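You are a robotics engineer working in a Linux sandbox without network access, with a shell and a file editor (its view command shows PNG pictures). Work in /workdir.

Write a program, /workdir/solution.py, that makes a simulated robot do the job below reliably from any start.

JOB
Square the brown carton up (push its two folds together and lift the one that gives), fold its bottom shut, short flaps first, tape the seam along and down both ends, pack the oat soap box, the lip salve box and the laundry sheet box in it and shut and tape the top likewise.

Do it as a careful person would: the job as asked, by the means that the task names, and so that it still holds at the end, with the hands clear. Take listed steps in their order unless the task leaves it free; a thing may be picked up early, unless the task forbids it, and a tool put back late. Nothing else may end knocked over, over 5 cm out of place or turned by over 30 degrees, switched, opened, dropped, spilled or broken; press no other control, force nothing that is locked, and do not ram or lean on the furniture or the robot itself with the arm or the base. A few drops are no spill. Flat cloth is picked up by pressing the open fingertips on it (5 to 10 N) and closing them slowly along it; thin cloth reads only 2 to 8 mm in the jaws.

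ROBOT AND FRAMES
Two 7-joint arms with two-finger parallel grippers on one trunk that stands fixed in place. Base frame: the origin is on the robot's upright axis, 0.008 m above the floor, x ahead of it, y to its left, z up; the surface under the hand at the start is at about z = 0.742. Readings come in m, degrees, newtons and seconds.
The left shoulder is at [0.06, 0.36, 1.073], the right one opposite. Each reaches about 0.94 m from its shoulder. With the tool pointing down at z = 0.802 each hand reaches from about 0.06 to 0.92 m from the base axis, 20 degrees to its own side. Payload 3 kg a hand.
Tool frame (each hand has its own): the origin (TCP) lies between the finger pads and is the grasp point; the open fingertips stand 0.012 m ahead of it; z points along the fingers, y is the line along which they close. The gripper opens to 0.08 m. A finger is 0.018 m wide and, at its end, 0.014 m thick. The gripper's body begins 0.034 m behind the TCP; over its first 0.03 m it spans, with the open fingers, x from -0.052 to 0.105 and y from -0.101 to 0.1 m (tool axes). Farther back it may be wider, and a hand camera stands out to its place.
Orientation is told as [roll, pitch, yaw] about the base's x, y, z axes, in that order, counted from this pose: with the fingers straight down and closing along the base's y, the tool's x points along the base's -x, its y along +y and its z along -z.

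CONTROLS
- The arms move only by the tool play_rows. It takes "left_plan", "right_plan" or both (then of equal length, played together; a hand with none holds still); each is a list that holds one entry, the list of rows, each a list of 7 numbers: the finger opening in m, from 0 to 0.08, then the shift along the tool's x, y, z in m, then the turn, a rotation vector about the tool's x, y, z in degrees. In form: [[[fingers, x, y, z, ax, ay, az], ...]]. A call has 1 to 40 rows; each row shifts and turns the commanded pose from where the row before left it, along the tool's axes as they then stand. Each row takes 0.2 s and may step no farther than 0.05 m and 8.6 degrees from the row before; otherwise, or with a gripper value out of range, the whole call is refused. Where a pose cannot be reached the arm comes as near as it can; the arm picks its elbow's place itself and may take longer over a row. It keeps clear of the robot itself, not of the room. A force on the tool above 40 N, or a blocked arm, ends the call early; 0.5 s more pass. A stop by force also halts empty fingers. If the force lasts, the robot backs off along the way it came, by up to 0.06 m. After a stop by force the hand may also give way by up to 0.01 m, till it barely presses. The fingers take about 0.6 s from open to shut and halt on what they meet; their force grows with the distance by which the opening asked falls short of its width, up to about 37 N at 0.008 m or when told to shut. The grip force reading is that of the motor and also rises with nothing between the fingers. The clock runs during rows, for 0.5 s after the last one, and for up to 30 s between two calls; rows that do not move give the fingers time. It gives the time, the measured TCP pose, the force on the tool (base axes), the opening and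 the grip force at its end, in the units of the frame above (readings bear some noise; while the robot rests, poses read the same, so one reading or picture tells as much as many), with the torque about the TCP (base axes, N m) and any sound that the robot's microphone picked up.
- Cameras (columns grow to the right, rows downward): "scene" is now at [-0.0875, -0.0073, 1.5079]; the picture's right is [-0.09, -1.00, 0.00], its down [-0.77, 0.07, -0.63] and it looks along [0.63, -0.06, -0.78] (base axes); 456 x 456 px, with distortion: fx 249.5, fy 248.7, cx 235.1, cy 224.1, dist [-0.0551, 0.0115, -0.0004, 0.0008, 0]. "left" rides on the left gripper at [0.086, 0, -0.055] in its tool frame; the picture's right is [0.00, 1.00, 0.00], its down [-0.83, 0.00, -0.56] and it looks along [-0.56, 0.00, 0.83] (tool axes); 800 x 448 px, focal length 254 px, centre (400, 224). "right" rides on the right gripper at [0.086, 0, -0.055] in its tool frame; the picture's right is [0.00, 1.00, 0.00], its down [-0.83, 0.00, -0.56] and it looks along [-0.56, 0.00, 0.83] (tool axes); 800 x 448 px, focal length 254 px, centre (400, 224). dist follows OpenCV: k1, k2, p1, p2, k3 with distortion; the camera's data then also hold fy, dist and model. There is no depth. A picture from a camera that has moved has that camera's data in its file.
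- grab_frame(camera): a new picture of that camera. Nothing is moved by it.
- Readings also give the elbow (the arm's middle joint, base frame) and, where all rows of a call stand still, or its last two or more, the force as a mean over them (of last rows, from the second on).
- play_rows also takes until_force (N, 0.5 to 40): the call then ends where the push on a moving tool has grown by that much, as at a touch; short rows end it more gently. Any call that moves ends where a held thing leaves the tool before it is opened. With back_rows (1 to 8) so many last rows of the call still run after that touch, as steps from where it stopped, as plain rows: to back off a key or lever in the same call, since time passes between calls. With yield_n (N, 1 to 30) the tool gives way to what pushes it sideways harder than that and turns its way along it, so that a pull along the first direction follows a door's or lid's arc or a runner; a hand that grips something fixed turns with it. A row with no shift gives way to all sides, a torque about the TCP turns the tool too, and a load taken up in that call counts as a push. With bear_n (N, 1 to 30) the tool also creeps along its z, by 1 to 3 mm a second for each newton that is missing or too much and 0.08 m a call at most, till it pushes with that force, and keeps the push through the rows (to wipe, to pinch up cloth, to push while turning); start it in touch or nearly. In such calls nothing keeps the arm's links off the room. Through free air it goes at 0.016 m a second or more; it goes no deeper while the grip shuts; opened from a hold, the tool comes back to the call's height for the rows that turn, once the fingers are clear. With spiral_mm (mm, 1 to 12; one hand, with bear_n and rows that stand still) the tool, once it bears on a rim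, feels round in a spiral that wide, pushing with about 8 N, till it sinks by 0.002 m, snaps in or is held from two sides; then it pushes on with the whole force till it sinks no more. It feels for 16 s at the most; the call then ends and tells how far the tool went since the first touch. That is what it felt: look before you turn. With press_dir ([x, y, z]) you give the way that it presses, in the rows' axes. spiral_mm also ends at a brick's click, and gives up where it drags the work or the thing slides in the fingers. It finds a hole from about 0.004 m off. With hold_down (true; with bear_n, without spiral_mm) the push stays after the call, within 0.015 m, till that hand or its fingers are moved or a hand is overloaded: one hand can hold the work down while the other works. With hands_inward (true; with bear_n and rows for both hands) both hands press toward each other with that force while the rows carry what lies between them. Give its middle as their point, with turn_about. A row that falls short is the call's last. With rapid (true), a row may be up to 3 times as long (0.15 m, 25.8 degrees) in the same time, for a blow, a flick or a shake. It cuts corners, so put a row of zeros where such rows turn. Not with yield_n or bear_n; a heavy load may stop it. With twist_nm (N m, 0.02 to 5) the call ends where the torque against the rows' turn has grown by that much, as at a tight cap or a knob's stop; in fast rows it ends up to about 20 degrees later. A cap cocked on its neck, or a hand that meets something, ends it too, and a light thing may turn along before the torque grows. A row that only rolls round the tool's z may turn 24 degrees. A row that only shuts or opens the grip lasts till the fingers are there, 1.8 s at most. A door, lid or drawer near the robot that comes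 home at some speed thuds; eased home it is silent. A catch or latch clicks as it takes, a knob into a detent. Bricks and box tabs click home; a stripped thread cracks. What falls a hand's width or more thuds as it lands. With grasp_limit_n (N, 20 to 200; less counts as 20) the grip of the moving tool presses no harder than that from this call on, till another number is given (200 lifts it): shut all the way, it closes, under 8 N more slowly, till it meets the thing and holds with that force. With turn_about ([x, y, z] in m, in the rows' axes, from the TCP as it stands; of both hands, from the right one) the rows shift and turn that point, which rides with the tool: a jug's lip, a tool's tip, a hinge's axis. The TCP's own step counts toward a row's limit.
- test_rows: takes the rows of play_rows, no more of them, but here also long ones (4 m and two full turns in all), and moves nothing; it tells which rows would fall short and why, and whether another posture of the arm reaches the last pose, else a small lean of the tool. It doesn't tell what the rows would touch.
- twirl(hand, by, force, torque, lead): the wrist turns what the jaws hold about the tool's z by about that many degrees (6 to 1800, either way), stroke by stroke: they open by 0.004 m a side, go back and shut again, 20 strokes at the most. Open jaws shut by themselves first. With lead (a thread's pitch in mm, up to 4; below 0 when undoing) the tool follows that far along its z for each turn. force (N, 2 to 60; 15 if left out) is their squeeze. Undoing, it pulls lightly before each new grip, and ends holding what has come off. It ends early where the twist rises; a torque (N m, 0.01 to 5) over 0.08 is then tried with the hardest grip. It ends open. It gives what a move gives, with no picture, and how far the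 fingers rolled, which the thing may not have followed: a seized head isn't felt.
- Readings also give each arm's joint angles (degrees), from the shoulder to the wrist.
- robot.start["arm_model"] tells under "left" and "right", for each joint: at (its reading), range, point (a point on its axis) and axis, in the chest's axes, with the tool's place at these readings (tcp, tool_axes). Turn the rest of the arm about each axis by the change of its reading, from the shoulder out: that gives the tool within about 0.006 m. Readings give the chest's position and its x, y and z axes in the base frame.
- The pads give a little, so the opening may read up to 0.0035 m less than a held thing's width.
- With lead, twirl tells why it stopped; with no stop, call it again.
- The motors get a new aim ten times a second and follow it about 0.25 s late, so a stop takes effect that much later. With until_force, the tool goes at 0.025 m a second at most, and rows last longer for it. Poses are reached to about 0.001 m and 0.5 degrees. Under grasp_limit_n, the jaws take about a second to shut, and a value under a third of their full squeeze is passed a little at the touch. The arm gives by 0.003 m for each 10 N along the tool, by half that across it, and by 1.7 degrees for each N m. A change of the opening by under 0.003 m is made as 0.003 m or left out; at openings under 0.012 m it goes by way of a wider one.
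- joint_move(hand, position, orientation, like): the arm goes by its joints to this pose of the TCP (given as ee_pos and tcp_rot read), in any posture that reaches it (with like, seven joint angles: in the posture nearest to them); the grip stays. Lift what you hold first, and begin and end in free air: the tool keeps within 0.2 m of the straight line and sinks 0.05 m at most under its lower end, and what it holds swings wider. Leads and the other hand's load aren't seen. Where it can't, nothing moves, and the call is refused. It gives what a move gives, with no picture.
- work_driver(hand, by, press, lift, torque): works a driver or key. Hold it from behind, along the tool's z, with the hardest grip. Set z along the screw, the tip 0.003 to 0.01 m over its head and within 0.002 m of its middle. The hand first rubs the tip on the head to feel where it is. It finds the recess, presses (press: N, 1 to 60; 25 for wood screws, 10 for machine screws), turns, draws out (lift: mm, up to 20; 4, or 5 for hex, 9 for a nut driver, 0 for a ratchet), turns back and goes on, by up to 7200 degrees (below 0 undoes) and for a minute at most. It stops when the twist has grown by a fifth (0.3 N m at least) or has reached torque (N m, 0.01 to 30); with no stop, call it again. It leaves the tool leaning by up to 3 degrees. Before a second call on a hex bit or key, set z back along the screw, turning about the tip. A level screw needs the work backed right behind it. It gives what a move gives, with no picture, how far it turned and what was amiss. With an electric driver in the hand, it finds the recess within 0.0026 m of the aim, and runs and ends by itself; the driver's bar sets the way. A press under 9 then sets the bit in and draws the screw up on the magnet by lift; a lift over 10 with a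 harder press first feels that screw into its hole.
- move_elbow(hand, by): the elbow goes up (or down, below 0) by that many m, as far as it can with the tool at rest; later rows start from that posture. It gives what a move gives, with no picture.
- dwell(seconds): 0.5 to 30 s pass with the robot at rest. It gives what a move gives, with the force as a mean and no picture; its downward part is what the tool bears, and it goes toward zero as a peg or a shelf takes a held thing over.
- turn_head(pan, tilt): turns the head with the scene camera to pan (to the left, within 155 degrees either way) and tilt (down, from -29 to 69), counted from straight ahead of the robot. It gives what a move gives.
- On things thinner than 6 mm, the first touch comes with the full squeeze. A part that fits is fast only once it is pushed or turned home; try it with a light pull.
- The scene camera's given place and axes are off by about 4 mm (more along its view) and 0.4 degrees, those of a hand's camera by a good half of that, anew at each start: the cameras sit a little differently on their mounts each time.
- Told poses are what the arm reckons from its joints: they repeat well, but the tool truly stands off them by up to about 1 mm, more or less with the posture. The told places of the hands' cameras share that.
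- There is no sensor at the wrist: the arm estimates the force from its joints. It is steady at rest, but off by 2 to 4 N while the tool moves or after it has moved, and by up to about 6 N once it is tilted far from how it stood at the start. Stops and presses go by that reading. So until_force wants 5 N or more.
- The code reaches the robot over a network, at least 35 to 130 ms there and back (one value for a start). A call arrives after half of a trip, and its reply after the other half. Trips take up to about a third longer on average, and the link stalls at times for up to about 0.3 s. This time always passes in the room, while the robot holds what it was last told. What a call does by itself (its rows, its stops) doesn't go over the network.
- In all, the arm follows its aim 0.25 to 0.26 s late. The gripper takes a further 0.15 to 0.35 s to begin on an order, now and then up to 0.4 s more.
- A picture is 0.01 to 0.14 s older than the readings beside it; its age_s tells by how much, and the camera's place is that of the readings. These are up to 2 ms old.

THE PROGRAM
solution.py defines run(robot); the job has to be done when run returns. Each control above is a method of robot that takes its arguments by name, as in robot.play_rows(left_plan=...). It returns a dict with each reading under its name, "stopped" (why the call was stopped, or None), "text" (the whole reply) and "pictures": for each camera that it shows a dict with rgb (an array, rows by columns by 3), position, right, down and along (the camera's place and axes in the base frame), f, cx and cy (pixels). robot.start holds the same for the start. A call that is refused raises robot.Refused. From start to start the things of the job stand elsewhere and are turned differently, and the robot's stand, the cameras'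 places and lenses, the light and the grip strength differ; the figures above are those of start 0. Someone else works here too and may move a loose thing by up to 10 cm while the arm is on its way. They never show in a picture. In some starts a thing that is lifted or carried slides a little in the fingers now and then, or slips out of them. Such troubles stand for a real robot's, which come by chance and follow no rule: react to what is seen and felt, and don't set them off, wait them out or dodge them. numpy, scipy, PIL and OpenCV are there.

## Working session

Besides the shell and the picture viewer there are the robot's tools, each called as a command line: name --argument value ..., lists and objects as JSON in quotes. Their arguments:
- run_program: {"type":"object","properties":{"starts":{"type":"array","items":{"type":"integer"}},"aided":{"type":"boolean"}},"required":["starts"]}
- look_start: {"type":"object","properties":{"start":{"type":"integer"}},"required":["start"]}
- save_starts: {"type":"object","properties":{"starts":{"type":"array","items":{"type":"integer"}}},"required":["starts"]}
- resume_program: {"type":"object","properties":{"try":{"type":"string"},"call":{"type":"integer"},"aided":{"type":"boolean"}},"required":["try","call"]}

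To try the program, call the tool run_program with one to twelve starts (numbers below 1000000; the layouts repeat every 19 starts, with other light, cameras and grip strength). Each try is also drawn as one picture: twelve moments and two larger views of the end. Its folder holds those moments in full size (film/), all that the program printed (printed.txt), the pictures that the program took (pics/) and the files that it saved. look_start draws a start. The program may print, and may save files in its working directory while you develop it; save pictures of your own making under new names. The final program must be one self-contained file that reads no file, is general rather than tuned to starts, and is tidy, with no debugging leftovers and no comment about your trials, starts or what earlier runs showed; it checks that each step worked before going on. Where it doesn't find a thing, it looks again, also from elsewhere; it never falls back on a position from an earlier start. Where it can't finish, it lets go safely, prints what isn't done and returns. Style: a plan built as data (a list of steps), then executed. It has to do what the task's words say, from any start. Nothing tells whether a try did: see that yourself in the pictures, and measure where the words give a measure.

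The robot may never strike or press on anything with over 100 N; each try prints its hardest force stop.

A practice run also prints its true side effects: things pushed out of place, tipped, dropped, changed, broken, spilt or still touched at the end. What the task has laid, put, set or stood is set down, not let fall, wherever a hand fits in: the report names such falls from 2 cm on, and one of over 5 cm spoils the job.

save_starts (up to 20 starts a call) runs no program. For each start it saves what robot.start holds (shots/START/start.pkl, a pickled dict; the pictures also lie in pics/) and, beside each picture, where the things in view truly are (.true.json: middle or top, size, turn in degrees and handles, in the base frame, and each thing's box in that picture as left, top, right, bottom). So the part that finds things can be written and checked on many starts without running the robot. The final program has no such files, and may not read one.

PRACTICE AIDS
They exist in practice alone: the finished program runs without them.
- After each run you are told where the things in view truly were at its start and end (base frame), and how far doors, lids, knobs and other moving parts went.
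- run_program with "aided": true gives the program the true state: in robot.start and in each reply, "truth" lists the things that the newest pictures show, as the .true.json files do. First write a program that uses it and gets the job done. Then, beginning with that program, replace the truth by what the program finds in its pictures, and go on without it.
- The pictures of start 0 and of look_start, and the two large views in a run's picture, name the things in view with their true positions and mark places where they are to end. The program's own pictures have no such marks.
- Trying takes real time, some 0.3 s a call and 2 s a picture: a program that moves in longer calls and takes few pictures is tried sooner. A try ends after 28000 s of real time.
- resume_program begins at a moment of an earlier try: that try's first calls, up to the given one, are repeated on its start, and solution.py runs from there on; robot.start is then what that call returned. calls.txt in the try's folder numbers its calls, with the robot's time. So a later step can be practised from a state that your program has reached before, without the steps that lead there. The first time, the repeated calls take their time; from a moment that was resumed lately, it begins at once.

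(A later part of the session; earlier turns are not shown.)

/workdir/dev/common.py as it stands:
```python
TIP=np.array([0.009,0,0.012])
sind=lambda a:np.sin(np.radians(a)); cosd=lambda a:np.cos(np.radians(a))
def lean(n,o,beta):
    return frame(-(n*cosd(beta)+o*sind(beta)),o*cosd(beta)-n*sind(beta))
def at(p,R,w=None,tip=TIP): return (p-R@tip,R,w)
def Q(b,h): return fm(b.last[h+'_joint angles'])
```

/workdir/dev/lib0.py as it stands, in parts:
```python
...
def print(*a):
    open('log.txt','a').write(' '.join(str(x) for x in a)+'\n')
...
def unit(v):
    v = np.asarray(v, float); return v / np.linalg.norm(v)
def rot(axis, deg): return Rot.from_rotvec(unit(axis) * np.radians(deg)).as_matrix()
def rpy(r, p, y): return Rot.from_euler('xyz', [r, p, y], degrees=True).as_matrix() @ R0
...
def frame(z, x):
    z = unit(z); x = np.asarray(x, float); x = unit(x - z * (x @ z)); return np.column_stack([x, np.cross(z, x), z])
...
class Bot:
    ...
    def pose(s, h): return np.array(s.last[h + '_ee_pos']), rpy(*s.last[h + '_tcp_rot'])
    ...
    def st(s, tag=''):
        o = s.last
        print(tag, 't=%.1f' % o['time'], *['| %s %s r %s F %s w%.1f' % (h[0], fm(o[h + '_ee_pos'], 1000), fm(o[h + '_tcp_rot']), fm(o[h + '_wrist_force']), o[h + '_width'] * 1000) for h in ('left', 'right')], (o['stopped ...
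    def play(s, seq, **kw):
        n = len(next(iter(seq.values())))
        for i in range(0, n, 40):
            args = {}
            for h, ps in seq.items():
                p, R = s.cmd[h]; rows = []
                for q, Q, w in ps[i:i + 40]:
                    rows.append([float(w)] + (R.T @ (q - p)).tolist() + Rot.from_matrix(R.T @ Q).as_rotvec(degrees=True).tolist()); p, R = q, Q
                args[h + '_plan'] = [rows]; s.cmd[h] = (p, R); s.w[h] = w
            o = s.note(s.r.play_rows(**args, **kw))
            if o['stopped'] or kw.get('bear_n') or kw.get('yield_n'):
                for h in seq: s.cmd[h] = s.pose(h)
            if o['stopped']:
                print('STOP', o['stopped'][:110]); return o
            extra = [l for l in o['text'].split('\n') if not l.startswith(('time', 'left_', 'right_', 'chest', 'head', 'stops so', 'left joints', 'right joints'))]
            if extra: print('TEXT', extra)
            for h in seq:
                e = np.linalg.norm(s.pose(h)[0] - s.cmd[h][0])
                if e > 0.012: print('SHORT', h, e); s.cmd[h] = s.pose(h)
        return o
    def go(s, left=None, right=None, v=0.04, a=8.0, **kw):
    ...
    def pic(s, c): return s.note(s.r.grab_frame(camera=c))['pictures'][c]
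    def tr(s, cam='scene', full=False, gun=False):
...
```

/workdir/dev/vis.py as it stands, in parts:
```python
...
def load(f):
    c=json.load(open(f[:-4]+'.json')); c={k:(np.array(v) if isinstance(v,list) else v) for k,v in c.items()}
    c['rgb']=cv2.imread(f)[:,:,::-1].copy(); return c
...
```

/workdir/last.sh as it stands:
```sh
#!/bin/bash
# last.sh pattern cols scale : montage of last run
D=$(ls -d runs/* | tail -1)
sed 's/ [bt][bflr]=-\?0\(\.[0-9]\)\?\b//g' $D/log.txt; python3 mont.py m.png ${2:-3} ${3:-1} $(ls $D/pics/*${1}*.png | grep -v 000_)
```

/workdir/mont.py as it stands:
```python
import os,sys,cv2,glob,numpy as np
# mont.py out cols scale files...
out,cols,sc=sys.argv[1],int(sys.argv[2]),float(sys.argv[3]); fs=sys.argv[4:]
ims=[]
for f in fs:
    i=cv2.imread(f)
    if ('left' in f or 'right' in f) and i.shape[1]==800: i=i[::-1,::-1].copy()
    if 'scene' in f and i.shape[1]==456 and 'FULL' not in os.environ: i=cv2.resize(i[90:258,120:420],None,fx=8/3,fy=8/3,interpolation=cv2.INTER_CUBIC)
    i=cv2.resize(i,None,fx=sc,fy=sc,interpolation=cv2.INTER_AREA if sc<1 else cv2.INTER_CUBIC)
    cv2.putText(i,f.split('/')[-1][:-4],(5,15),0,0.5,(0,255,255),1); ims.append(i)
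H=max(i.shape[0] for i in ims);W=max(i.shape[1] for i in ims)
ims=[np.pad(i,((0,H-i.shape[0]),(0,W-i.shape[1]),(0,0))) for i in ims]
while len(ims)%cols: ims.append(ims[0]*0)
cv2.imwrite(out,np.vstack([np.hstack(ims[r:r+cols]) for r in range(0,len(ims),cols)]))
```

```bash
cd /workdir && cat dev/e6.py && echo ------------- && sed -n '/^def run/,$p' runs/011_start0/solution.py && cat dev/kin.py dev/off.py dev/vis.py
```

```text
def run(robot):
    b = Bot(robot)
    C=np.array(b.T['brown carton back wall']['pivot']); c=np.array(b.T['brown carton']['centre']); zt=0.7423
    u=unit((C-c)*[1,1,0]); c[2]=zt; A=c-0.11*u; B=c+0.11*u; v=np.cross(Z,u)
    RR=lean(u,Z,78)
    L=lambda p,t=8:at(p,frame(-Z*cosd(t)+u*sind(t),-u),0.06,TIP*[-1,1,1]); Rr=lambda p:at(p,RR,0.05)
    hl=0.0036*Z; hr=0.0085*Z
    b.go(left=[L(A-0.012*u+0.1*Z),L(A-0.012*u+0.02*Z)],right=[Rr(B+0.162*u+0.1*Z),Rr(B+0.162*u+0.02*Z)])
    b.go(left=[L(A-0.012*u+hl),L(A+hl+0.011*u)],right=[Rr(B+0.162*u+hr),Rr(B+0.139*u+hr)],v=0.003); b.st()
    th=2
    def arc(t1):
        nonlocal th
        n=int(np.ceil(abs(t1-th)/2)); aa=np.linspace(th,t1,n+1)[1:]
        pre=lambda a:np.interp(a,[6,20,35,60,90],[0.011,0.005,0.004,0.004,0.001])
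        prr=lambda a:np.interp(a,[6,20,35,60,90],[0.011,0.005,0.004,0.004,0.004])
        sh=lambda a:0.15*(1-cosd(a))*u
        tl=lambda a:np.interp(a,[50,70,100],[8,25,52]); hh=lambda a:np.interp(a,[50,70,100],[0.0036,0.009,0.06])
        b.go(right=[Rr(B+sh(a)+hl+(0.1495-prr(a))*(u*cosd(a)+Z*sind(a))) for a in aa],
             left=[L(A+sh(a)+hh(a)*Z+(pre(a)+(hh(a)-0.0036)/np.tan(np.radians(a))-0.0036*sind(a))*u,tl(a)) for a in aa]); b.st(t1); b.tr(); th=t1
    for t in (50,70,85,100): arc(t)
    B=B+0.15*(1-cosd(100))*u
    b.go(left=[(b.cmd['left'][0]-0.04*u+0.02*Z,),L(A+0.25*Z)]); b.st(); b.tr()
    def over(t1,pre):
        nonlocal th
        n=int(np.ceil(abs(t1-th)/3)); aa=np.linspace(th,t1,n+1)[1:]
        b.go(right=[Rr(B+hl+(0.1495-pre)*(u*cosd(a)+Z*sind(a))) for a in aa]); b.st(t1); b.tr(); th=t1
    over(120,0.004); over(140,0.003); over(150,0.002); over(120,0); over(100,0); over(80,-0.001); over(60,-0.003)
-------------
def run(robot):
    b = Bot(robot)
    C=np.array(b.T['brown carton back wall']['pivot']); c=np.array(b.T['brown carton']['centre']); zt=0.7423
    u=unit((C-c)*[1,1,0]); c[2]=zt; A=c-0.11*u; B=c+0.11*u; v=np.cross(Z,u)
    RL=frame(-Z*cosd(8)+u*sind(8),-u); RR=lean(u,Z,78)
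    L=lambda p:at(p,RL,0.06,TIP*[-1,1,1]); Rr=lambda p:at(p,RR,0.05)
    hl=0.0036*Z; hr=0.0085*Z
    b.go(left=[L(A-0.012*u+0.1*Z),L(A-0.012*u+0.02*Z)],right=[Rr(B+0.162*u+0.1*Z),Rr(B+0.162*u+0.02*Z)])
    b.go(left=[L(A-0.012*u+hl),L(A+hl+0.011*u)],right=[Rr(B+0.162*u+hr),Rr(B+0.139*u+hr)],v=0.003); b.st()
    th=2
    def arc(t1):
        nonlocal th
        n=int(np.ceil(abs(t1-th)/2)); aa=np.linspace(th,t1,n+1)[1:]
        pre=lambda a:np.interp(a,[6,20,35],[0.011,0.005,0.003])
        back=lambda a:max(0,0.042-0.068/np.tan(np.radians(a)))+max(0,a-62)*0.001
        b.go(right=[Rr(B+hl+(0.1495-pre(a))*(u*cosd(a)+Z*sind(a))) for a in aa],left=[L(A+hl+(pre(a)-back(a))*u) for a in aa]); b.st(t1); b.tr(); th=t1
    for t in (20,55,70,90): arc(t)
    A=np.array(b.T['brown carton']['centre'])-0.11*u; A[2]=zt; B=A+0.22*u
    o=lambda ps:Z*cosd(ps)+v*sind(ps)
    beta=25; H=0.095
    RL=lean(-u,o(-45),beta)
    b.go(left=[(b.cmd['left'][0]-0.03*u+0.15*Z,),(A-0.13*u+0.2*Z,rpy(0,0,0)),at(A-0.05*u+0.13*Z,RL,0.05),at(A-0.02*u+H*Z,RL)]); b.st(); print(Q(b,'left'))
    b.go(left=at(A-0.0036*u+H*Z,RL),v=0.004); b.st(); b.tr()
    b.go(right=[at(B+0.004*u+0.154*Z,lean(u,Z,60)),at(B+0.0046*u+0.14*Z,lean(u,Z,45)),at(B+0.0036*u+0.13*Z,lean(u,Z,beta)),at(B+0.0036*u+0.11*Z,lean(u,o(-45),beta))],v=0.01,a=4); b.st(); b.tr(); print(Q(b,'right'))
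    b.go(right=at(B+0.0036*u+(H+0.005)*Z,lean(u,o(-45),beta)),v=0.004)
    b.go(right=(b.cmd['right'][0]-0.005*u,),left=(b.cmd['left'][0]+0.005*u,),v=0.002); b.st(); b.tr()
    M=(A+B)/2+0.078*Z; P={h:b.cmd[h] for h in b.cmd}
    def carry(a,lift):
        T=rot(np.cross(Z,v),a); z=0.078*cosd(a)+0.127*sind(a)-0.078+lift
        return {h:(M+z*Z+T@(P[h][0]-M),T@P[h][1]) for h in P}
    for seq in ([(0,0.01)]+[(a,0.012) for a in range(5,46,5)],[(a,0.012) for a in range(50,91,5)],[(90,0.004),(90,0.0)]):
        ps=[carry(*x) for x in seq]; b.go(left=[p['left'] for p in ps],right=[p['right'] for p in ps],v=0.01); b.st(); b.tr(); print(Q(b,'left'),Q(b,'right'))
    b.pic('left'); b.pic('right')
    b.go(right=(b.cmd['right'][0]+0.06*u,),left=(b.cmd['left'][0]-0.06*u,),v=0.004); b.st(); b.tr()
class Arm:
    def __init__(s, m, chest):
        s.at = np.radians(m['at']); s.lo, s.hi = np.radians(m['range']).T
        s.pt = np.array(m['point']) + chest; s.ax = np.array([unit(a) for a in m['axis']])
        s.tcp = np.array(m['tcp']) + chest; s.R = Rot.from_matrix(np.array(m['tool_axes']).T).as_matrix()
        s.K = np.array([np.cross(np.eye(3), a) for a in s.ax]); s.K2 = s.K @ s.K
    def fk(s, q):
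        q = np.atleast_2d(q); n = len(q); R = np.tile(np.eye(3), (n, 1, 1)); t = np.zeros((n, 3)); P = []; A = []
        for i in range(7):
            P.append(R @ s.pt[i] + t); A.append(R @ s.ax[i]); d = (q[:, i] - s.at[i])[:, None, None]
            R = R @ (np.eye(3) + np.sin(d) * s.K[i] + (1 - np.cos(d)) * s.K2[i]); t = P[-1] - R @ s.pt[i]
        return R @ s.tcp + t, R @ s.R, np.stack(P, 1), np.stack(A, 1)
    def ik(s, p, R, q, it=40, centre=0.1):
        q = np.atleast_2d(q).copy(); mid = (s.lo + s.hi) / 2; half = (s.hi - s.lo) / 2
        for k in range(it):
            x, X, P, A = s.fk(q)
            e = np.hstack([p - x, 0.3 * Rot.from_matrix(R @ X.transpose(0, 2, 1)).as_rotvec()])
            if k == it - 1: break
            J = np.concatenate([np.cross(A, x[:, None] - P), 0.3 * A], 2).transpose(0, 2, 1)
            g = -centre * ((q - mid) / half) ** 5 * (k < it - 5)
            d = g + (J.transpose(0, 2, 1) @ np.linalg.solve(J @ J.transpose(0, 2, 1) + 2e-4 * np.eye(6), (e - (J @ g[..., None])[..., 0])[..., None]))[..., 0]
            q = np.clip(q + d / np.maximum(1, np.abs(d).max(1, keepdims=True) / 0.4), s.lo, s.hi)
        return q, np.linalg.norm(e, axis=1)
    def margin(s, q): return np.degrees(np.minimum(q - s.lo, s.hi - q).min(-1))
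    def postures(s, p, R, n=40):
        rng = np.random.default_rng(0); q = rng.uniform(s.lo, s.hi, (n, 7)); q[:, [0, 2]] *= 0.35; q[:, 1] = np.abs(q[:, 1]) * 0.6
        q, e = s.ik(p, R, q, 60); q = q[e < 0.001]
        return q[np.argsort(-s.margin(q))]
    def follow(s, path, q):
        m = np.full(len(q), 180.0); Q = []
        for p, R in path:
            q, e = s.ik(p, R, q, 10); m = np.minimum(m, np.where(e < 0.002, s.margin(q), -1000 * e)); Q.append(q)
        return m, np.stack(Q, 1)
import pickle,builtins
exec(open('/workdir/dev/lib0.py').read()); exec(open('/workdir/dev/kin.py').read()); print=builtins.print
S=pickle.load(open('/workdir/shots/0/start.pkl','rb'))
AR={h:Arm(S['arm_model'][h],np.array(S['chest position'])) for h in ('left','right')}
import numpy as np, cv2, json
def load(f):
    c=json.load(open(f[:-4]+'.json')); c={k:(np.array(v) if isinstance(v,list) else v) for k,v in c.items()}
    c['rgb']=cv2.imread(f)[:,:,::-1].copy(); return c
def proj(c,P):
    d=np.asarray(P,float)-c['position']; z=d@c['along']; x=d@c['right']/z; y=d@c['down']/z
    if 'dist' in c:
        k1,k2,p1,p2,k3=c['dist']; r=x*x+y*y; g=1+r*(k1+r*(k2+r*k3))
        x,y=x*g+2*p1*x*y+p2*(r+2*x*x),y*g+p1*(r+2*y*y)+2*p2*x*y
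    return np.stack([c['cx']+c['f']*x,c['cy']+c.get('fy',c['f'])*y],-1)
def ray(c,u,v):
    d=c['along']+c['right']*(u-c['cx'])/c['f']+c['down']*(v-c['cy'])/c.get('fy',c['f']); return d/np.linalg.norm(d)
def rect(c,o,ex,ey,xr,yr,res,grid=0.01):
    xs=np.arange(xr[0],xr[1],res); ys=np.arange(yr[1],yr[0],-res)
    X,Y=np.meshgrid(xs,ys); P=np.asarray(o)+X[...,None]*np.asarray(ex)+Y[...,None]*np.asarray(ey)
    uv=(proj(c,P)-0.5).astype(np.float32)
    im=cv2.remap(c['rgb'][:,:,::-1],uv[...,0],uv[...,1],cv2.INTER_CUBIC).copy()
    if grid:
        ov=im.copy()
        for k in range(int(np.ceil(xr[0]/grid)),int(xr[1]/grid)+1):
            u=int((k*grid-xr[0])/res); cv2.line(ov,(u,0),(u,len(ys)),(255,255,0),1)
            if k%2==0: cv2.putText(im,str(round(k*grid*1000)),(u,12),0,0.4,(0,255,255),1);cv2.putText(ov,str(round(k*grid*1000)),(u,12),0,0.4,(0,255,255),1)
        for k in range(int(np.ceil(yr[0]/grid)),int(yr[1]/grid)+1):
            v=int((yr[1]-k*grid)/res); cv2.line(ov,(0,v),(len(xs),v),(255,255,0),1)
            if k%2==0: cv2.putText(im,str(round(k*grid*1000)),(0,v),0,0.4,(0,255,255),1);cv2.putText(ov,str(round(k*grid*1000)),(0,v),0,0.4,(0,255,255),1)
        im=cv2.addWeighted(im,0.8,ov,0.2,0)
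    return im
```

View /workdir/start0/pics/000_scene.png

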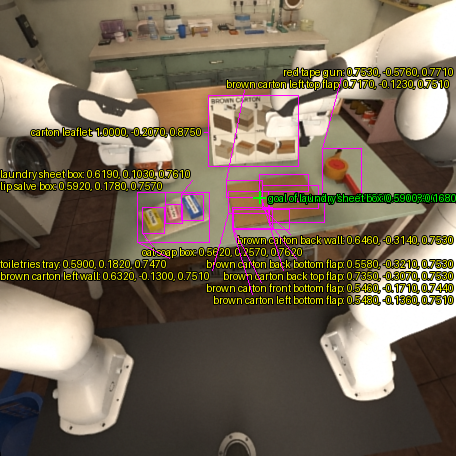

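```bash
cd /workdir && python3 -c "
import json
d=json.load(open('shots/0/pics/000_scene.true.json'))
for t in (d if isinstance(d,list) else d['things']): print(t)
if isinstance(d,dict): print({k:v for k,v in d.items() if k!='things'})
"; cat runs/012_start0/log.txt | cut -c1-260; cat runs/012_start0/calls.txt | head -40; ls runs/012_start0 runs/012_start0/film
```

```text
{'name': 'brown carton', 'centre': [0.635, -0.165, 0.744], 'size': [0.22, 0.101, 0.004], 'yaw': -86.0, 'tilt': 0, 'foot_top_z': [0.742, 0.746]}
{'name': 'oat soap box', 'centre': [0.562, 0.257, 0.762], 'size': [0.088, 0.055, 0.032], 'yaw': -156.0, 'tilt': 0, 'foot_top_z': [0.746, 0.778], 'box': [142, 207, 164, 233]}
{'name': 'brown carton inside', 'top': [0.59, -0.168, 0.821], 'size': [0.208, 0.138], 'yaw': -86.0}
{'name': 'lip salve box', 'centre': [0.592, 0.178, 0.757], 'size': [0.075, 0.05, 0.022], 'yaw': -165.0, 'tilt': 0, 'foot_top_z': [0.746, 0.768], 'box': [165, 204, 182, 223]}
{'name': 'laundry sheet box', 'centre': [0.619, 0.103, 0.761], 'size': [0.105, 0.052, 0.03], 'yaw': -158.0, 'tilt': 0, 'foot_top_z': [0.746, 0.776], 'box': [181, 194, 203, 220]}
{'name': 'brown carton back wall', 'centre': [0.646, -0.314, 0.753], 'moves': 'turns', 'axis': [-1.0, -0.08, 0.0], 'pivot': [0.655, -0.424, 0.751], 'now': 178.0, 'shut_open': [90.0, 0.0], 'box': [262, 185, 318, 208]}
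{'name': 'brown carton back bottom flap', 'centre': [0.558, -0.321, 0.753], 'handles': [[0.531, -0.359, 0.753]], 'moves': 'turns', 'axis': [0.08, -1.0, 0.0], 'pivot': [0.596, -0.318, 0.753], 'now': 0.0, 'shut_open': [90.0, 0.0], 'box': [269, 201, 324, 222]}
{'name': 'toiletries tray', 'centre': [0.59, 0.182, 0.747], 'size': [0.17, 0.26, 0.01], 'yaw': -160.0, 'tilt': 0, 'foot_top_z': [0.742, 0.752], 'box': [137, 192, 209, 242]}
{'name': 'brown carton back top flap', 'centre': [0.735, -0.307, 0.753], 'handles': [[0.765, -0.305, 0.753]], 'moves': 'turns', 'axis': [-0.08, 1.0, 0.0], 'pivot': [0.697, -0.31, 0.753], 'now': 0.0, 'shut_open': [90.0, 0.0], 'box': [259, 174, 308, 191]}
{'name': 'brown carton left wall', 'centre': [0.632, -0.13, 0.751], 'moves': 'turns', 'axis': [-1.0, -0.08, 0.0], 'pivot': [0.638, -0.204, 0.751], 'now': 2.0, 'shut_open': [90.0, 0.0], 'box': [228, 191, 268, 213]}
{'name': 'brown carton front bottom flap', 'centre': [0.546, -0.171, 0.744], 'handles': [[0.514, -0.138, 0.744]], 'moves': 'turns', 'axis': [-0.08, 1.0, 0.0], 'pivot': [0.584, -0.169, 0.744], 'now': 0.0, 'shut_open': [90.0, 0.0], 'box': [233, 209, 289, 229]}
{'name': 'brown carton left bottom flap', 'centre': [0.548, -0.136, 0.751], 'handles': [[0.52, -0.162, 0.751]], 'moves': 'turns', 'axis': [0.08, -1.0, 0.03], 'pivot': [0.586, -0.133, 0.751], 'now': 0.0, 'shut_open': [90.0, 0.0], 'box': [232, 207, 272, 228]}
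{'name': 'brown carton front top flap', 'centre': [0.724, -0.158, 0.744], 'handles': [[0.753, -0.156, 0.744]], 'moves': 'turns', 'axis': [0.08, -1.0, 0.0], 'pivot': [0.685, -0.161, 0.744], 'now': 0.0, 'shut_open': [90.0, 0.0]}
{'name': 'brown carton left top flap', 'centre': [0.717, -0.123, 0.751], 'handles': [[0.747, -0.121, 0.751]], 'moves': 'turns', 'axis': [-0.08, 1.0, -0.03], 'pivot': [0.679, -0.126, 0.751], 'now': 0.0, 'shut_open': [90.0, 0.0], 'box': [226, 180, 262, 197]}
{'name': 'carton leaflet', 'centre': [1.0, -0.207, 0.875], 'size': [0.42, 0.193, 0.265], 'yaw': -89.0, 'tilt': 0, 'foot_top_z': [0.742, 1.008], 'box': [208, 95, 298, 166]}
{'name': 'red tape gun', 'centre': [0.753, -0.576, 0.771], 'size': [0.307, 0.125, 0.058], 'yaw': 2.0, 'tilt': 0, 'foot_top_z': [0.742, 0.8], 'handles': [[0.66, -0.597, 0.771]], 'box': [322, 148, 361, 199]}
{'time_s': 0.0}
 t=6.7 | l 628,-46,757 r -0,-7,-86 F -4,22,7 w60.0 | r 655,-435,762 r 0,11,-86 F 1,-21,-2 w50.0 
50 t=12.2 | l 630,-94,756 r -0,-8,-86 F 0,10,1 w60.0 | r 656,-435,869 r 0,12,-86 F 0,-6,2 w50.0 
    bb=0 bf=0 bl=0 br=-0 tb=0 tf=0 tl=0 wb=131.1 wl=48.9 ('bro', [0.64, -0.215, 0.744], -86.0, 0)
STOP stopped in row 10 (left hand): the force on the tool passed its limit at 40 N (the readings are from after the
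70 t=15.0 | l 633,-134,757 r 0,-23,-86 F 1,3,3 w60.0 | r 657,-436,895 r 0,12,-86 F -1,-2,-1 w50.0 stopped in row 10 (left hand):
    bb=0 bf=0 bl=0 br=-0 tb=0 tf=0 tl=0 wb=111.1 wl=68.9 wr=68.9 ('bro', [0.643, -0.258, 0.746], -86.0, 1)
85 t=17.2 | l 637,-175,781 r 0,-38,-86 F 1,7,-2 w60.0 | r 657,-436,905 r 0,12,-86 F -1,-3,6 w50.0 
    bb=0 bf=0 bl=0 br=-0 tb=0 tf=0 tl=0 wb=88.2 wl=91.8 wr=91.8 ('bro', [0.646, -0.298, 0.761], -86.0, 9)
100 t=19.5 | l 640,-199,804 r 0,-52,-86 F -2,11,1 w60.0 | r 657,-437,906 r 0,12,-86 F -1,-1,12 w50.0 
    bb=0 bf=0 bl=0 br=-0 tb=0 tf=0 tl=0 wb=74.3 wl=105.7 wr=105.7 ('bro', [0.649, -0.319, 0.774], -86.0, 16)
 t=21.7 | l 625,-44,1003 r 0,-8,-86 F 2,-0,-0 w60.0 | r 657,-437,906 r 0,12,-86 F -1,-2,11 w50.0 
    bb=0.1 bf=0 bl=0 br=-0 tb=0.1 tf=0 tl=0 wb=90.5 wl=89.5 wr=89.6 ('bro', [0.648, -0.314, 0.744], -86.0, 0)
SHORT right 0.01673302001833927
120 t=23.8 | l 625,-44,1004 r 0,-8,-86 F 1,-2,1 w60.0 | r 654,-384,898 r 0,13,-86 F -8,6,31 w50.0 
    bb=0.1 bf=0 bl=0 br=-0 tb=0.1 tf=0.1 tl=0 wb=69.6 wl=110.4 ('bro', [0.648, -0.315, 0.744], -86.0, 0)
STOP stopped in row 3 (right hand): the force on the tool passed its limit at 40 N (the readings are from after the
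140 t=24.9 | l 626,-44,1003 r 0,-8,-86 F 3,0,1 w60.0 | r 651,-386,866 r -0,12,-85 F -1,-0,1 w49.9 stopped in row 3 (right hand):
    bb=0.1 bf=0 bl=0 br=-0 tb=0.1 tf=0.1 tl=0 tr=-0 wb=45.2 wl=134.8 wr=134.8 ('bro', [0.65, -0.37, 0.744], -85.0, 0)
STOP stopped in row 4 (right hand): the force on the tool passed its limit at 52 N (the readings are from after the
150 t=26.3 | l 626,-44,1003 r 0,-8,-86 F 1,-0,-0 w60.0 | r 655,-352,865 r 0,12,-86 F -0,-1,5 w50.0 stopped in row 4 (right hand):
    bb=0.1 bf=0 bl=0 br=-0 tb=0.1 tf=0.1 tl=0 tr=-0 wb=45 wl=135 wr=135 ('bro', [0.653, -0.336, 0.744], -85.0, 0)
STOP stopped in row 2 (right hand): the force on the tool passed its limit at 54 N (the readings are from after the
120 t=27.3 | l 626,-44,1003 r 0,-8,-86 F 4,-1,1 w60.0 | r 657,-350,865 r 0,12,-86 F -1,1,4 w50.0 stopped in row 2 (right hand):
    bb=0.1 bf=0 bl=0 br=-0 tb=0.1 tf=0.1 tl=0 tr=-0 wb=45 wl=135 wr=135 ('bro', [0.654, -0.334, 0.744], -85.0, 0)
100 t=29.6 | l 626,-44,1003 r 0,-8,-86 F 3,0,0 w60.0 | r 656,-436,903 r 0,12,-86 F -0,2,2 w49.9 
    bb=0.1 bf=0.2 bl=0 br=-0 tb=0.1 tf=0.1 tl=0 wb=76.7 wl=103.3 wr=103.3 ('bro', [0.647, -0.349, 0.744], -85.0, 0)
80 t=31.6 | l 626,-44,1003 r 0,-8,-86 F 3,0,0 w60.0 | r 660,-489,905 r 0,12,-86 F 0,1,4 w49.9 
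    bb=0.1 bf=0.3 bl=0 br=-0 tb=0.1 tf=0.1 tl=0 wb=97 wl=83 wr=83 ('bro', [0.647, -0.349, 0.744], -85.0, 0)
60 t=33.6 | l 626,-44,1003 r 0,-8,-86 F 3,0,0 w60.0 | r 663,-538,887 r 0,12,-86 F -2,0,-1 w50.0 
    bb=0.1 bf=0.3 bl=0 br=-0 tb=0.1 tf=0.1 tl=0 wb=118.9 wl=61.1 wr=61.1 ('bro', [0.646, -0.344, 0.744], -85.0, 0)
1 3.3 s play_rows
2 6.7 s play_rows
3 12.2 s play_rows
4 12.2 s grab_frame
5 15.0 s play_rows
6 15.0 s grab_frame
7 17.2 s play_rows
8 17.3 s grab_frame
9 19.5 s play_rows
10 19.6 s grab_frame
11 21.7 s play_rows
12 21.8 s grab_frame
13 23.8 s play_rows
14 23.9 s grab_frame
15 24.9 s play_rows
16 25.0 s grab_frame
17 26.3 s play_rows
18 26.4 s grab_frame
19 27.3 s play_rows
20 27.4 s grab_frame
21 29.6 s play_rows
22 29.6 s grab_frame
23 31.6 s play_rows
24 31.7 s grab_frame
25 33.6 s play_rows
26 33.7 s grab_frame
runs/012_start0:
calls.txt
film
film.png
log.txt
pics
printed.txt
solution.py

runs/012_start0/film:
00_0s.png
01_7s.png
02_12s.png
03_15s.png
04_17s.png
05_22s.png
06_24s.png
07_26s.png
08_27s.png
09_30s.png
10_34s.png
11_34s.png
```

```bash
cd /workdir && sed -n '/^def run/,$p' runs/007_start0/solution.py | head -30; sed 's/ [bt][bflr]=-\?0\(\.[0-9]\)\?\b//g' runs/007_start0/log.txt | cut -c1-200 | head -30; sed 's/ [bt][bflr]=-\?0\(\.[0-9]\)\?\b//g' runs/011_start0/log.txt | cut -c1-200 | head -12
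```

```text
def run(robot):
    b = Bot(robot)
    u=unit([0.077,-0.997,0]); c=np.array([0.638,-0.167,0.742]); A=c-0.11*u; B=c+0.11*u; v=np.cross(Z,u)
    tip=np.array([-0.009,0,0.012])
    def P(p,t,s):
        t=np.radians(t); R=frame(-Z*np.cos(t)+s*u*np.sin(t),-s*u); return (p-R@tip,R)
    L=lambda p,t=8:P(p,t,1); Rr=lambda p,t=12:P(p,t,-1)
    hl=0.0038*Z
    th=14
    def arc(t1):
        nonlocal th
        n=int(np.ceil(abs(t1-th)/2.5)); aa=np.linspace(th,t1,n+1)[1:]
        pre=lambda a:np.interp(a,[14,30,45],[0.007,0.002,0.0005])
        back=lambda a:max(0,0.036-0.068/np.tan(np.radians(a)))
        b.go(right=[Rr(B+hl+0.15*(u*np.cos(np.radians(a))+Z*np.sin(np.radians(a)))-pre(a)*u) for a in aa],left=[L(A+hl+(pre(a)-back(a))*u) for a in aa]); b.st(t1); b.tr(); th=t1
    for t in (30,45,25,60,75,90,75,60,90,100,110,90,70,50): arc(t)
30 t=25.7 | l 629,-48,756 r -0,-8,-85 F 1,20,5 w80.0 | r 658,-417,834 r -0,-12,95 F -1,-17,6 w80.0 
    wb=148.5 wl=31.6 ('bro', [0.64, -0.169, 0.744], -85.0, 0)
45 t=27.6 | l 629,-49,756 r -0,-8,-85 F 2,16,3 w80.0 | r 656,-392,866 r -0,-12,95 F -1,-14,8 w80.0 
    wb=132.7 wl=47.3 ('bro', [0.639, -0.17, 0.744], -85.0, 0)
25 t=29.8 | l 629,-50,756 r -0,-8,-85 F 0,20,6 w80.0 | r 659,-424,824 r -0,-12,95 F -0,-21,10 w80.0 
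    wb=152.8 wl=27.2 ('bro', [0.639, -0.17, 0.744], -85.0, 0)
60 t=33.2 | l 629,-50,756 r 0,-10,-85 F 0,14,1 w80.0 | r 653,-363,888 r -0,-12,95 F 1,-14,5 w80.0 
    wb=117.7 wl=62.4 wr=62.3 ('bro', [0.639, -0.172, 0.744], -85.0, 0)
75 t=35.1 | l 628,-34,761 r 0,-11,-85 F -2,14,10 w80.0 | r 651,-325,903 r 0,-12,95 F 2,-12,5 w80.0 
    wb=101.7 wl=78.3 wr=78.3 ('bro', [0.64, -0.174, 0.744], -85.0, 0)
90 t=37.0 | l 624,-19,756 r 0,-9,-86 F 1,4,2 w80.0 | r 647,-283,906 r 0,-13,94 F 0,-5,-2 w80.0 
    wb=80.2 wl=99.8 wr=99.8 ('bro', [0.638, -0.187, 0.744], -86.0, 0)
75 t=38.8 | l 625,-38,757 r 0,-9,-86 F -0,7,3 w80.0 | r 652,-321,906 r -0,-13,94 F 2,-3,10 w80.0 
    wb=94.2 wl=85.8 wr=85.8 ('bro', [0.638, -0.19, 0.744], -86.0, 0)
60 t=40.7 | l 626,-55,756 r 0,-9,-86 F 2,8,0 w80.0 | r 656,-362,896 r -0,-13,94 F 0,-10,20 w80.0 
    wb=109.8 wl=70.2 wr=70.2 ('bro', [0.638, -0.19, 0.745], -85.0, 0)
90 t=43.7 | l 624,-20,756 r 0,-9,-86 F 3,2,-0 w80.0 | r 647,-283,906 r 0,-13,94 F 3,-5,-1 w80.0 
    wb=79.8 wl=100.2 wr=100.2 ('bro', [0.637, -0.188, 0.745], -86.0, 0)
100 t=45.2 | l 623,-6,756 r 0,-10,-85 F 1,7,0 w80.0 | r 645,-260,903 r 0,-12,94 F -0,-13,-1 w80.0 
    wb=70 wl=110 ('bro', [0.639, -0.188, 0.749], -86.0, 1)
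110 t=46.6 | l 624,10,756 r 0,-12,-85 F 0,17,2 w80.0 | r 645,-238,898 r 0,-12,94 F 0,-19,-1 w80.0 
    wb=66.1 wl=113.9 ('bro', [0.639, -0.172, 0.749], -86.0, 2)
90 t=49.0 | l 624,-20,756 r 0,-9,-86 F -1,4,3 w80.0 | r 647,-282,905 r 0,-13,94 F -1,-2,-0 w80.0 
    wb=78 wl=102 wr=102 ('bro', [0.638, -0.192, 0.745], -86.0, 0)
70 t=51.3 | l 626,-44,756 r 0,-9,-86 F 2,4,-1 w80.0 | r 653,-335,904 r -0,-13,94 F -0,-2,12 w80.0 
    wb=98.5 wl=81.5 wr=81.5 ('bro', [0.639, -0.192, 0.744], -85.0, 0)
50 t=53.5 | l 626,-54,756 r 0,-8,-86 F 1,6,2 w80.0 | r 657,-383,878 r -0,-13,94 F -2,-9,16 w80.0 
    wb=125.5 wl=54.5 wr=54.5 ('bro', [0.638, -0.176, 0.744], -86.0, 0)
 t=6.7 | l 629,-46,757 r -0,-7,-86 F -4,22,7 w60.0 | r 655,-435,762 r 0,11,-86 F 1,-21,-2 w50.0 
20 t=9.2 | l 627,-44,757 r -0,-8,-86 F -0,11,2 w60.0 | r 655,-426,806 r 0,12,-86 F 1,-10,-1 w50.0 
    wb=160.5 wl=19.5 ('bro', [0.637, -0.164, 0.744], -86.0, 0)
55 t=13.5 | l 626,-43,756 r -0,-8,-86 F 0,8,0 w60.0 | r 652,-373,878 r 0,12,-85 F -0,-7,2 w50.0 
    wb=125.5 wl=54.5 wr=54.5 ('bro', [0.636, -0.165, 0.744], -85.0, 0)
70 t=15.8 | l 624,-21,757 r 0,-8,-86 F 1,0,3 w60.0 | r 648,-338,894 r 0,12,-86 F -1,-4,-2 w50.0 
    wb=121.2 wl=58.8 wr=58.8 ('bro', [0.634, -0.144, 0.748], -86.0, 2)
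90 t=18.4 | l 621,23,757 r 0,-8,-86 F 1,-0,3 w60.0 | r 644,-288,902 r 0,12,-86 F -2,-4,1 w50.0 
    wb=116 wl=64 wr=64 ('bro', [0.63, -0.107, 0.748], -86.0, 2)
 t=24.9 | l 621,38,834 r -67,40,38 F 2,1,-0 w50.0 | r 644,-286,902 r 0,12,-86 F -0,0,-0 w50.0 
-8,41,31,116,116,42,-34
 t=26.4 | l 622,21,834 r -67,40,38 F 1,3,-0 w50.0 | r 644,-286,902 r 0,12,-86 F -1,0,0 w50.0 
```

```bash
cd /workdir && python3 - <<'E'
s=open('dev/lib0.py').read()
s=s.replace("""            if o['stopped'] or kw.get('bear_n') or kw.get('yield_n'):
                for h in seq: s.cmd[h] = s.pose(h)""","""            if o['stopped'] or kw.get('bear_n') or kw.get('yield_n'):
                for h in seq: s.cmd[h] = s.pose(h)""")
s=s.replace("""                e = np.linalg.norm(s.pose(h)[0] - s.cmd[h][0])
                if e > 0.012: print('SHORT', h, e); s.cmd[h] = s.pose(h)""","""                if h + ' hand out of reach' in o['text']: print('SHORT', h); s.cmd[h] = s.pose(h)""")
open('dev/lib0.py','w').write(s)
E
cat > dev/e7.py <<'E'
def run(robot):
    b = Bot(robot)
    C=np.array(b.T['brown carton back wall']['pivot']); c=np.array(b.T['brown carton']['centre']); zt=0.7423
    u=unit((C-c)*[1,1,0]); c[2]=zt; A=c-0.11*u; B=c+0.11*u; v=np.cross(Z,u)
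    RL=frame(-Z*cosd(8)+u*sind(8),-u); RR=lean(u,Z,78)
    L=lambda p:at(p,RL,0.06,TIP*[-1,1,1]); Rr=lambda p:at(p,RR,0.05)
    hl=0.0036*Z; hr=0.0085*Z
    b.go(left=[L(A-0.012*u+0.1*Z),L(A-0.012*u+0.02*Z)],right=[Rr(B+0.162*u+0.1*Z),Rr(B+0.162*u+0.02*Z)])
    b.go(left=[L(A-0.012*u+hl),L(A+hl+0.011*u)],right=[Rr(B+0.162*u+hr),Rr(B+0.139*u+hr)],v=0.003); b.st()
    th=2
    def arc(t1):
        nonlocal th
        n=int(np.ceil(abs(t1-th)/2)); aa=np.linspace(th,t1,n+1)[1:]
        pre=lambda a:np.interp(a,[6,20,35],[0.011,0.005,0.003])
        back=lambda a:max(0,0.036-0.068/np.tan(np.radians(a)))
        b.go(right=[Rr(B+hl+(0.1495-pre(a))*(u*cosd(a)+Z*sind(a))) for a in aa],left=[L(A+hl+(pre(a)-back(a))*u) for a in aa]); b.st(t1); b.tr(); th=t1
    for t in (55,70,85): arc(t)
    b.go(left=[(b.cmd['left'][0]-0.01*u,),(b.cmd['left'][0]-0.02*u+0.05*Z,),(b.cmd['left'][0]-0.15*u+0.2*Z,)],v=0.02); b.st(); b.tr()
    def where():
        A=np.array(b.T['brown carton']['centre'])-0.11*u; A[2]=zt; return A,A+0.22*u
    A,B=where(); th=b.T['brown carton left wall']['now']
    def over(t1,pre):
        nonlocal th
        n=int(np.ceil(abs(t1-th)/3)); aa=np.linspace(th,t1,n+1)[1:]
        b.go(right=[Rr(B+hl+(0.1495-pre)*(u*cosd(a)+Z*sind(a))) for a in aa]); b.st(t1); b.tr(); th=t1
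    over(105,0.002); over(118,0.001); over(128,0.0); over(90,0.001)
    A,B=where()
    o=lambda ps:Z*cosd(ps)+v*sind(ps)
    beta=25; H=0.09
    RL=lean(-u,o(-45),beta)
    b.go(left=[(A-0.13*u+0.2*Z,rpy(0,0,0)),at(A-0.05*u+0.13*Z,RL,0.06),at(A-0.02*u+H*Z,RL)]); b.st(); print(Q(b,'left'))
    b.go(left=at(A-0.0036*u+H*Z,RL),v=0.004); b.st(); b.tr()
    b.go(right=[at(B+0.004*u+0.154*Z,lean(u,Z,60)),at(B+0.0046*u+0.14*Z,lean(u,Z,45)),at(B+0.0036*u+0.13*Z,lean(u,Z,beta),0.06),at(B+0.0036*u+0.11*Z,lean(u,o(-45),beta))],v=0.01,a=4); b.st(); b.tr(); print(Q(b,'right'))
    b.go(right=at(B+0.0036*u+(H+0.01)*Z,lean(u,o(-45),beta)),v=0.004)
    b.go(right=(b.cmd['right'][0]-0.005*u,),left=(b.cmd['left'][0]+0.005*u,),v=0.002); b.st(); b.tr()
    M=(A+B)/2+0.078*Z; P={h:b.cmd[h] for h in b.cmd}
    def carry(a,lift):
        T=rot(np.cross(Z,v),a); z=0.078*cosd(a)+0.127*sind(a)-0.078+lift
        return {h:(M+z*Z+T@(P[h][0]-M),T@P[h][1]) for h in P}
    for seq in ([(0,0.01)]+[(a,0.012) for a in range(5,46,5)],[(a,0.012) for a in range(50,91,5)],[(90,0.004),(90,0.0)]):
        ps=[carry(*x) for x in seq]; b.go(left=[p['left'] for p in ps],right=[p['right'] for p in ps],v=0.01); b.st(); b.tr(); print(Q(b,'left'),Q(b,'right'))
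    b.pic('left'); b.pic('right')
    b.go(right=(b.cmd['right'][0]+0.06*u,),left=(b.cmd['left'][0]-0.06*u,),v=0.004); b.st(); b.tr()
    robot.dwell(seconds=10); b.tr('scene left right')
E
cat dev/lib0.py dev/common.py dev/e7.py > solution.py
```

```text
(no output)
```

run_program --starts '[0]' --aided true

```text
start 0: the program ran to its end; ended at 66 s after 40 calls; force stops 0; side effects: none; picture: runs/013_start0/film.png
truly, at the start (base frame, m): brown carton middle [0.635, -0.165, 0.744], turned -86.0 degrees; oat soap box middle [0.562, 0.257, 0.762], turned -156.0 degrees; brown carton inside top [0.59, -0.168, 0.821], turned -86.0 degrees; lip salve box middle [0.592, 0.178, 0.757], turned -165.0 degrees; laundry sheet box middle [0.619, 0.103, 0.761], turned -158.0 degrees; brown carton back wall middle [0.646, -0.314, 0.753], turned to 178.0 degrees (shut 90.0, open 0.0); brown carton back bottom flap middle [0.558, -0.321, 0.753], turned to 0.0 degrees (shut 90.0, open 0.0); toiletries tray middle [0.59, 0.182, 0.747], turned -160.0 degrees; brown carton back top flap middle [0.735, -0.307, 0.753], turned to 0.0 degrees (shut 90.0, open 0.0); brown carton left wall middle [0.632, -0.13, 0.751], turned to 2.0 degrees (shut 90.0, open 0.0); brown carton front bottom flap middle [0.546, -0.171, 0.744], turned to 0.0 degrees (shut 90.0, open 0.0); brown carton left bottom flap middle [0.548, -0.136, 0.751], turned to 0.0 degrees (shut 90.0, open 0.0); brown carton front top flap middle [0.724, -0.158, 0.744], turned to 0.0 degrees (shut 90.0, open 0.0); brown carton left top flap middle [0.717, -0.123, 0.751], turned to 0.0 degrees (shut 90.0, open 0.0); carton leaflet middle [1.0, -0.207, 0.875], turned -89.0 degrees; red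 tape gun middle [0.753, -0.576, 0.771], turned 2.0 degrees
truly, at the end (base frame, m): brown carton middle [0.584, -0.065, 0.744], turned -79.0 degrees; oat soap box middle [0.559, 0.265, 0.762], turned -159.0 degrees; brown carton inside top [0.54, -0.073, 0.821], turned -79.0 degrees; lip salve box middle [0.583, 0.185, 0.757], turned -169.0 degrees; laundry sheet box middle [0.606, 0.108, 0.761], turned -161.0 degrees; brown carton left top flap middle [0.656, 0.006, 0.798], turned to 0.3 degrees (shut 90.0, open 0.0); brown carton left wall middle [0.573, -0.01, 0.798], turned to 42.1 degrees (shut 90.0, open 0.0); brown carton front top flap middle [0.671, -0.048, 0.744], turned to 0.3 degrees (shut 90.0, open 0.0); brown carton right wall middle [0.616, -0.229, 0.795], turned to 42.1 degrees (shut 90.0, open 0.0); brown carton right top flap middle [0.699, -0.212, 0.795], turned to -0.3 degrees (shut 90.0, open 0.0); brown carton left bottom flap middle [0.49, -0.026, 0.798], turned to -0.0 degrees (shut 90.0, open 0.0); brown carton back top flap middle [0.692, -0.157, 0.847], turned to 1.5 degrees (shut 90.0, open 0.0); brown carton right bottom flap middle [0.532, -0.245, 0.795], turned to 0.0 degrees (shut 90.0, open 0.0); brown carton back wall middle [0.605, -0.174, 0.848], turned to 137.9 degrees (shut 90.0, open 0.0); brown carton front bottom flap middle [0.496, -0.082, 0.745], turned to 1.2 degrees (shut 90.0, open 0.0); toiletries tray middle [0.582, 0.189, 0.747], turned -164.0 degrees
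truly, parts that move: brown carton back wall turns from 90 (shut) to 0 (open) degrees: 178 at the start, 51.2 to 178 on the way, 137.9 at the end; brown carton back bottom flap turns from 90 (shut) to 0 (open) degrees: 0 at the start, 0 to 0.1 on the way, 0.1 at the end; brown carton back top flap turns from 90 (shut) to 0 (open) degrees: 0 at the start, 0 to 2.6 on the way, 1.5 at the end; brown carton left wall turns from 90 (shut) to 0 (open) degrees: 2 at the start, 2 to 128.8 on the way, 42.1 at the end; brown carton front bottom flap turns from 90 (shut) to 0 (open) degrees: 0 at the start, 0 to 1.2 on the way, 1.2 at the end; brown carton left bottom flap turns from 90 (shut) to 0 (open) degrees: 0 at the start, 0 to 0 on the way, -0 at the end; brown carton front top flap turns from 90 (shut) to 0 (open) degrees: 0 at the start, 0 to 0.3 on the way, 0.3 at the end; brown carton left top flap turns from 90 (shut) to 0 (open) degrees: 0 at the start, 0 to 0.3 on the way, 0.3 at the end
```

```bash
cd /workdir && ./last.sh scene 4 0.5
```

```text
 t=6.7 | l 628,-46,757 r -0,-7,-86 F -4,22,7 w60.0 | r 655,-435,762 r 0,11,-86 F 1,-21,-2 w50.0 
55 t=12.8 | l 626,-43,756 r -0,-8,-86 F -0,7,1 w60.0 | r 651,-373,878 r 0,12,-86 F -1,-8,3 w50.0 
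    wb=125.4 wl=54.6 wr=54.6 ('bro', [0.636, -0.165, 0.744], -86.0, 0)
70 t=15.1 | l 626,-34,759 r 0,-9,-86 F 2,4,8 w60.0 | r 649,-340,896 r 0,12,-86 F 0,-10,3 w50.0 
    wb=110.8 wl=69.2 wr=69.2 ('bro', [0.636, -0.166, 0.744], -86.0, 0)
85 t=17.3 | l 625,-14,757 r -0,-9,-86 F 1,2,5 w60.0 | r 646,-301,906 r 0,12,-86 F 0,-7,6 w50.0 
    wb=95.4 wl=84.6 wr=84.6 ('bro', [0.636, -0.166, 0.744], -86.0, 0)
 t=20.8 | l 612,133,956 r -0,-8,-86 F 3,-1,0 w60.0 | r 646,-300,906 r 0,12,-86 F -1,-4,7 w50.0 
    wb=94.9 wl=85.1 wr=85.1 ('bro', [0.636, -0.165, 0.744], -86.0, 0)
105 t=22.8 | l 612,133,956 r -0,-8,-86 F 2,-1,0 w60.0 | r 643,-247,902 r 0,12,-86 F -1,-2,7 w50.0 
    wb=74.6 wl=105.4 ('bro', [0.636, -0.165, 0.744], -86.0, 0)
118 t=24.5 | l 612,133,956 r -0,-8,-86 F 1,-1,2 w60.0 | r 640,-215,890 r 0,12,-86 F -0,-0,4 w50.0 
    wb=61.5 wl=118.5 wr=118.5 ('bro', [0.636, -0.165, 0.744], -86.0, 0)
128 t=25.9 | l 612,133,956 r -0,-8,-86 F 1,-1,2 w60.0 | r 639,-193,876 r 0,12,-86 F -1,-1,3 w50.0 
    wb=51.2 wl=128.8 wr=128.8 ('bro', [0.636, -0.165, 0.744], -86.0, 0)
90 t=29.2 | l 612,133,956 r -0,-8,-86 F 1,-1,2 w60.0 | r 645,-287,907 r 0,12,-86 F -1,-0,5 w50.0 
    wb=88.1 wl=91.9 wr=91.9 ('bro', [0.636, -0.17, 0.744], -86.0, 0)
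 t=34.8 | l 627,-24,830 r -67,40,38 F 0,1,-0 w60.0 | r 646,-287,907 r 0,12,-86 F -1,0,5 w50.0 
-14,53,46,107,116,28,-41
 t=36.4 | l 628,-39,830 r -67,40,38 F 2,6,-1 w60.0 | r 646,-288,906 r 0,12,-86 F -0,-3,4 w50.0 
    wb=88.6 wl=91.4 wr=91.4 ('bro', [0.636, -0.17, 0.744], -86.0, 0)
 t=42.4 | l 628,-41,830 r -67,40,38 F -0,1,-2 w60.0 | r 648,-298,850 r 67,40,-29 F -2,-1,1 w60.0 
    wb=91.6 wl=88.4 wr=88.4 ('bro', [0.639, -0.166, 0.744], -84.0, 0)
-23,37,13,115,79,67,-16
 t=44.9 | l 629,-41,829 r -67,40,38 F -1,10,-2 w60.0 | r 648,-298,840 r 67,40,-30 F -2,-8,1 w60.0 
    wb=91.9 wl=88.1 wr=88.1 ('bro', [0.637, -0.169, 0.747], -85.0, 1)
 t=47.7 | l 634,-46,904 r 0,65,94 F 0,3,-3 w60.0 | r 661,-291,912 r -0,65,-86 F -3,-0,0 w60.0 
    wb=114 wl=66 wr=66 ('bro', [0.621, -0.136, 0.776], -82.0, 12)
-10,44,45,106,74,30,48 -16,34,8,104,59,78,43
 t=50.2 | l 635,-45,879 r 67,40,151 F 0,-0,1 w60.0 | r 666,-292,880 r -67,40,-142 F -2,-4,5 w59.7 
    bf=1.2 tb=2.6 wb=139.6 wl=40.4 ('bro', [0.594, -0.071, 0.744], -81.0, 0)
-6,52,35,94,61,55,97 -14,51,5,82,51,98,88
 t=51.2 | l 635,-45,867 r 67,40,151 F 3,-1,1 w60.0 | r 666,-291,867 r -67,40,-142 F -2,-2,4 w60.0 
    bf=1.2 tb=2.5 wb=145.6 wl=34.4 ('bro', [0.584, -0.064, 0.744], -79.0, 0)
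-6,53,35,93,61,55,96 -14,52,5,82,51,98,87
 t=55.1 | l 631,14,866 r 67,40,151 F 3,-0,-1 w60.0 | r 670,-350,867 r -67,40,-142 F -2,1,1 w60.0 
    bf=1.2 tb=1.5 wb=137.9 wl=42.1 wr=42.1 ('bro', [0.584, -0.065, 0.744], -79.0, 0)
    bf=1.2 tb=1.5 wb=137.9 wl=42.1 wr=42.1 ('bro', [0.584, -0.065, 0.744], -79.0, 0)
```

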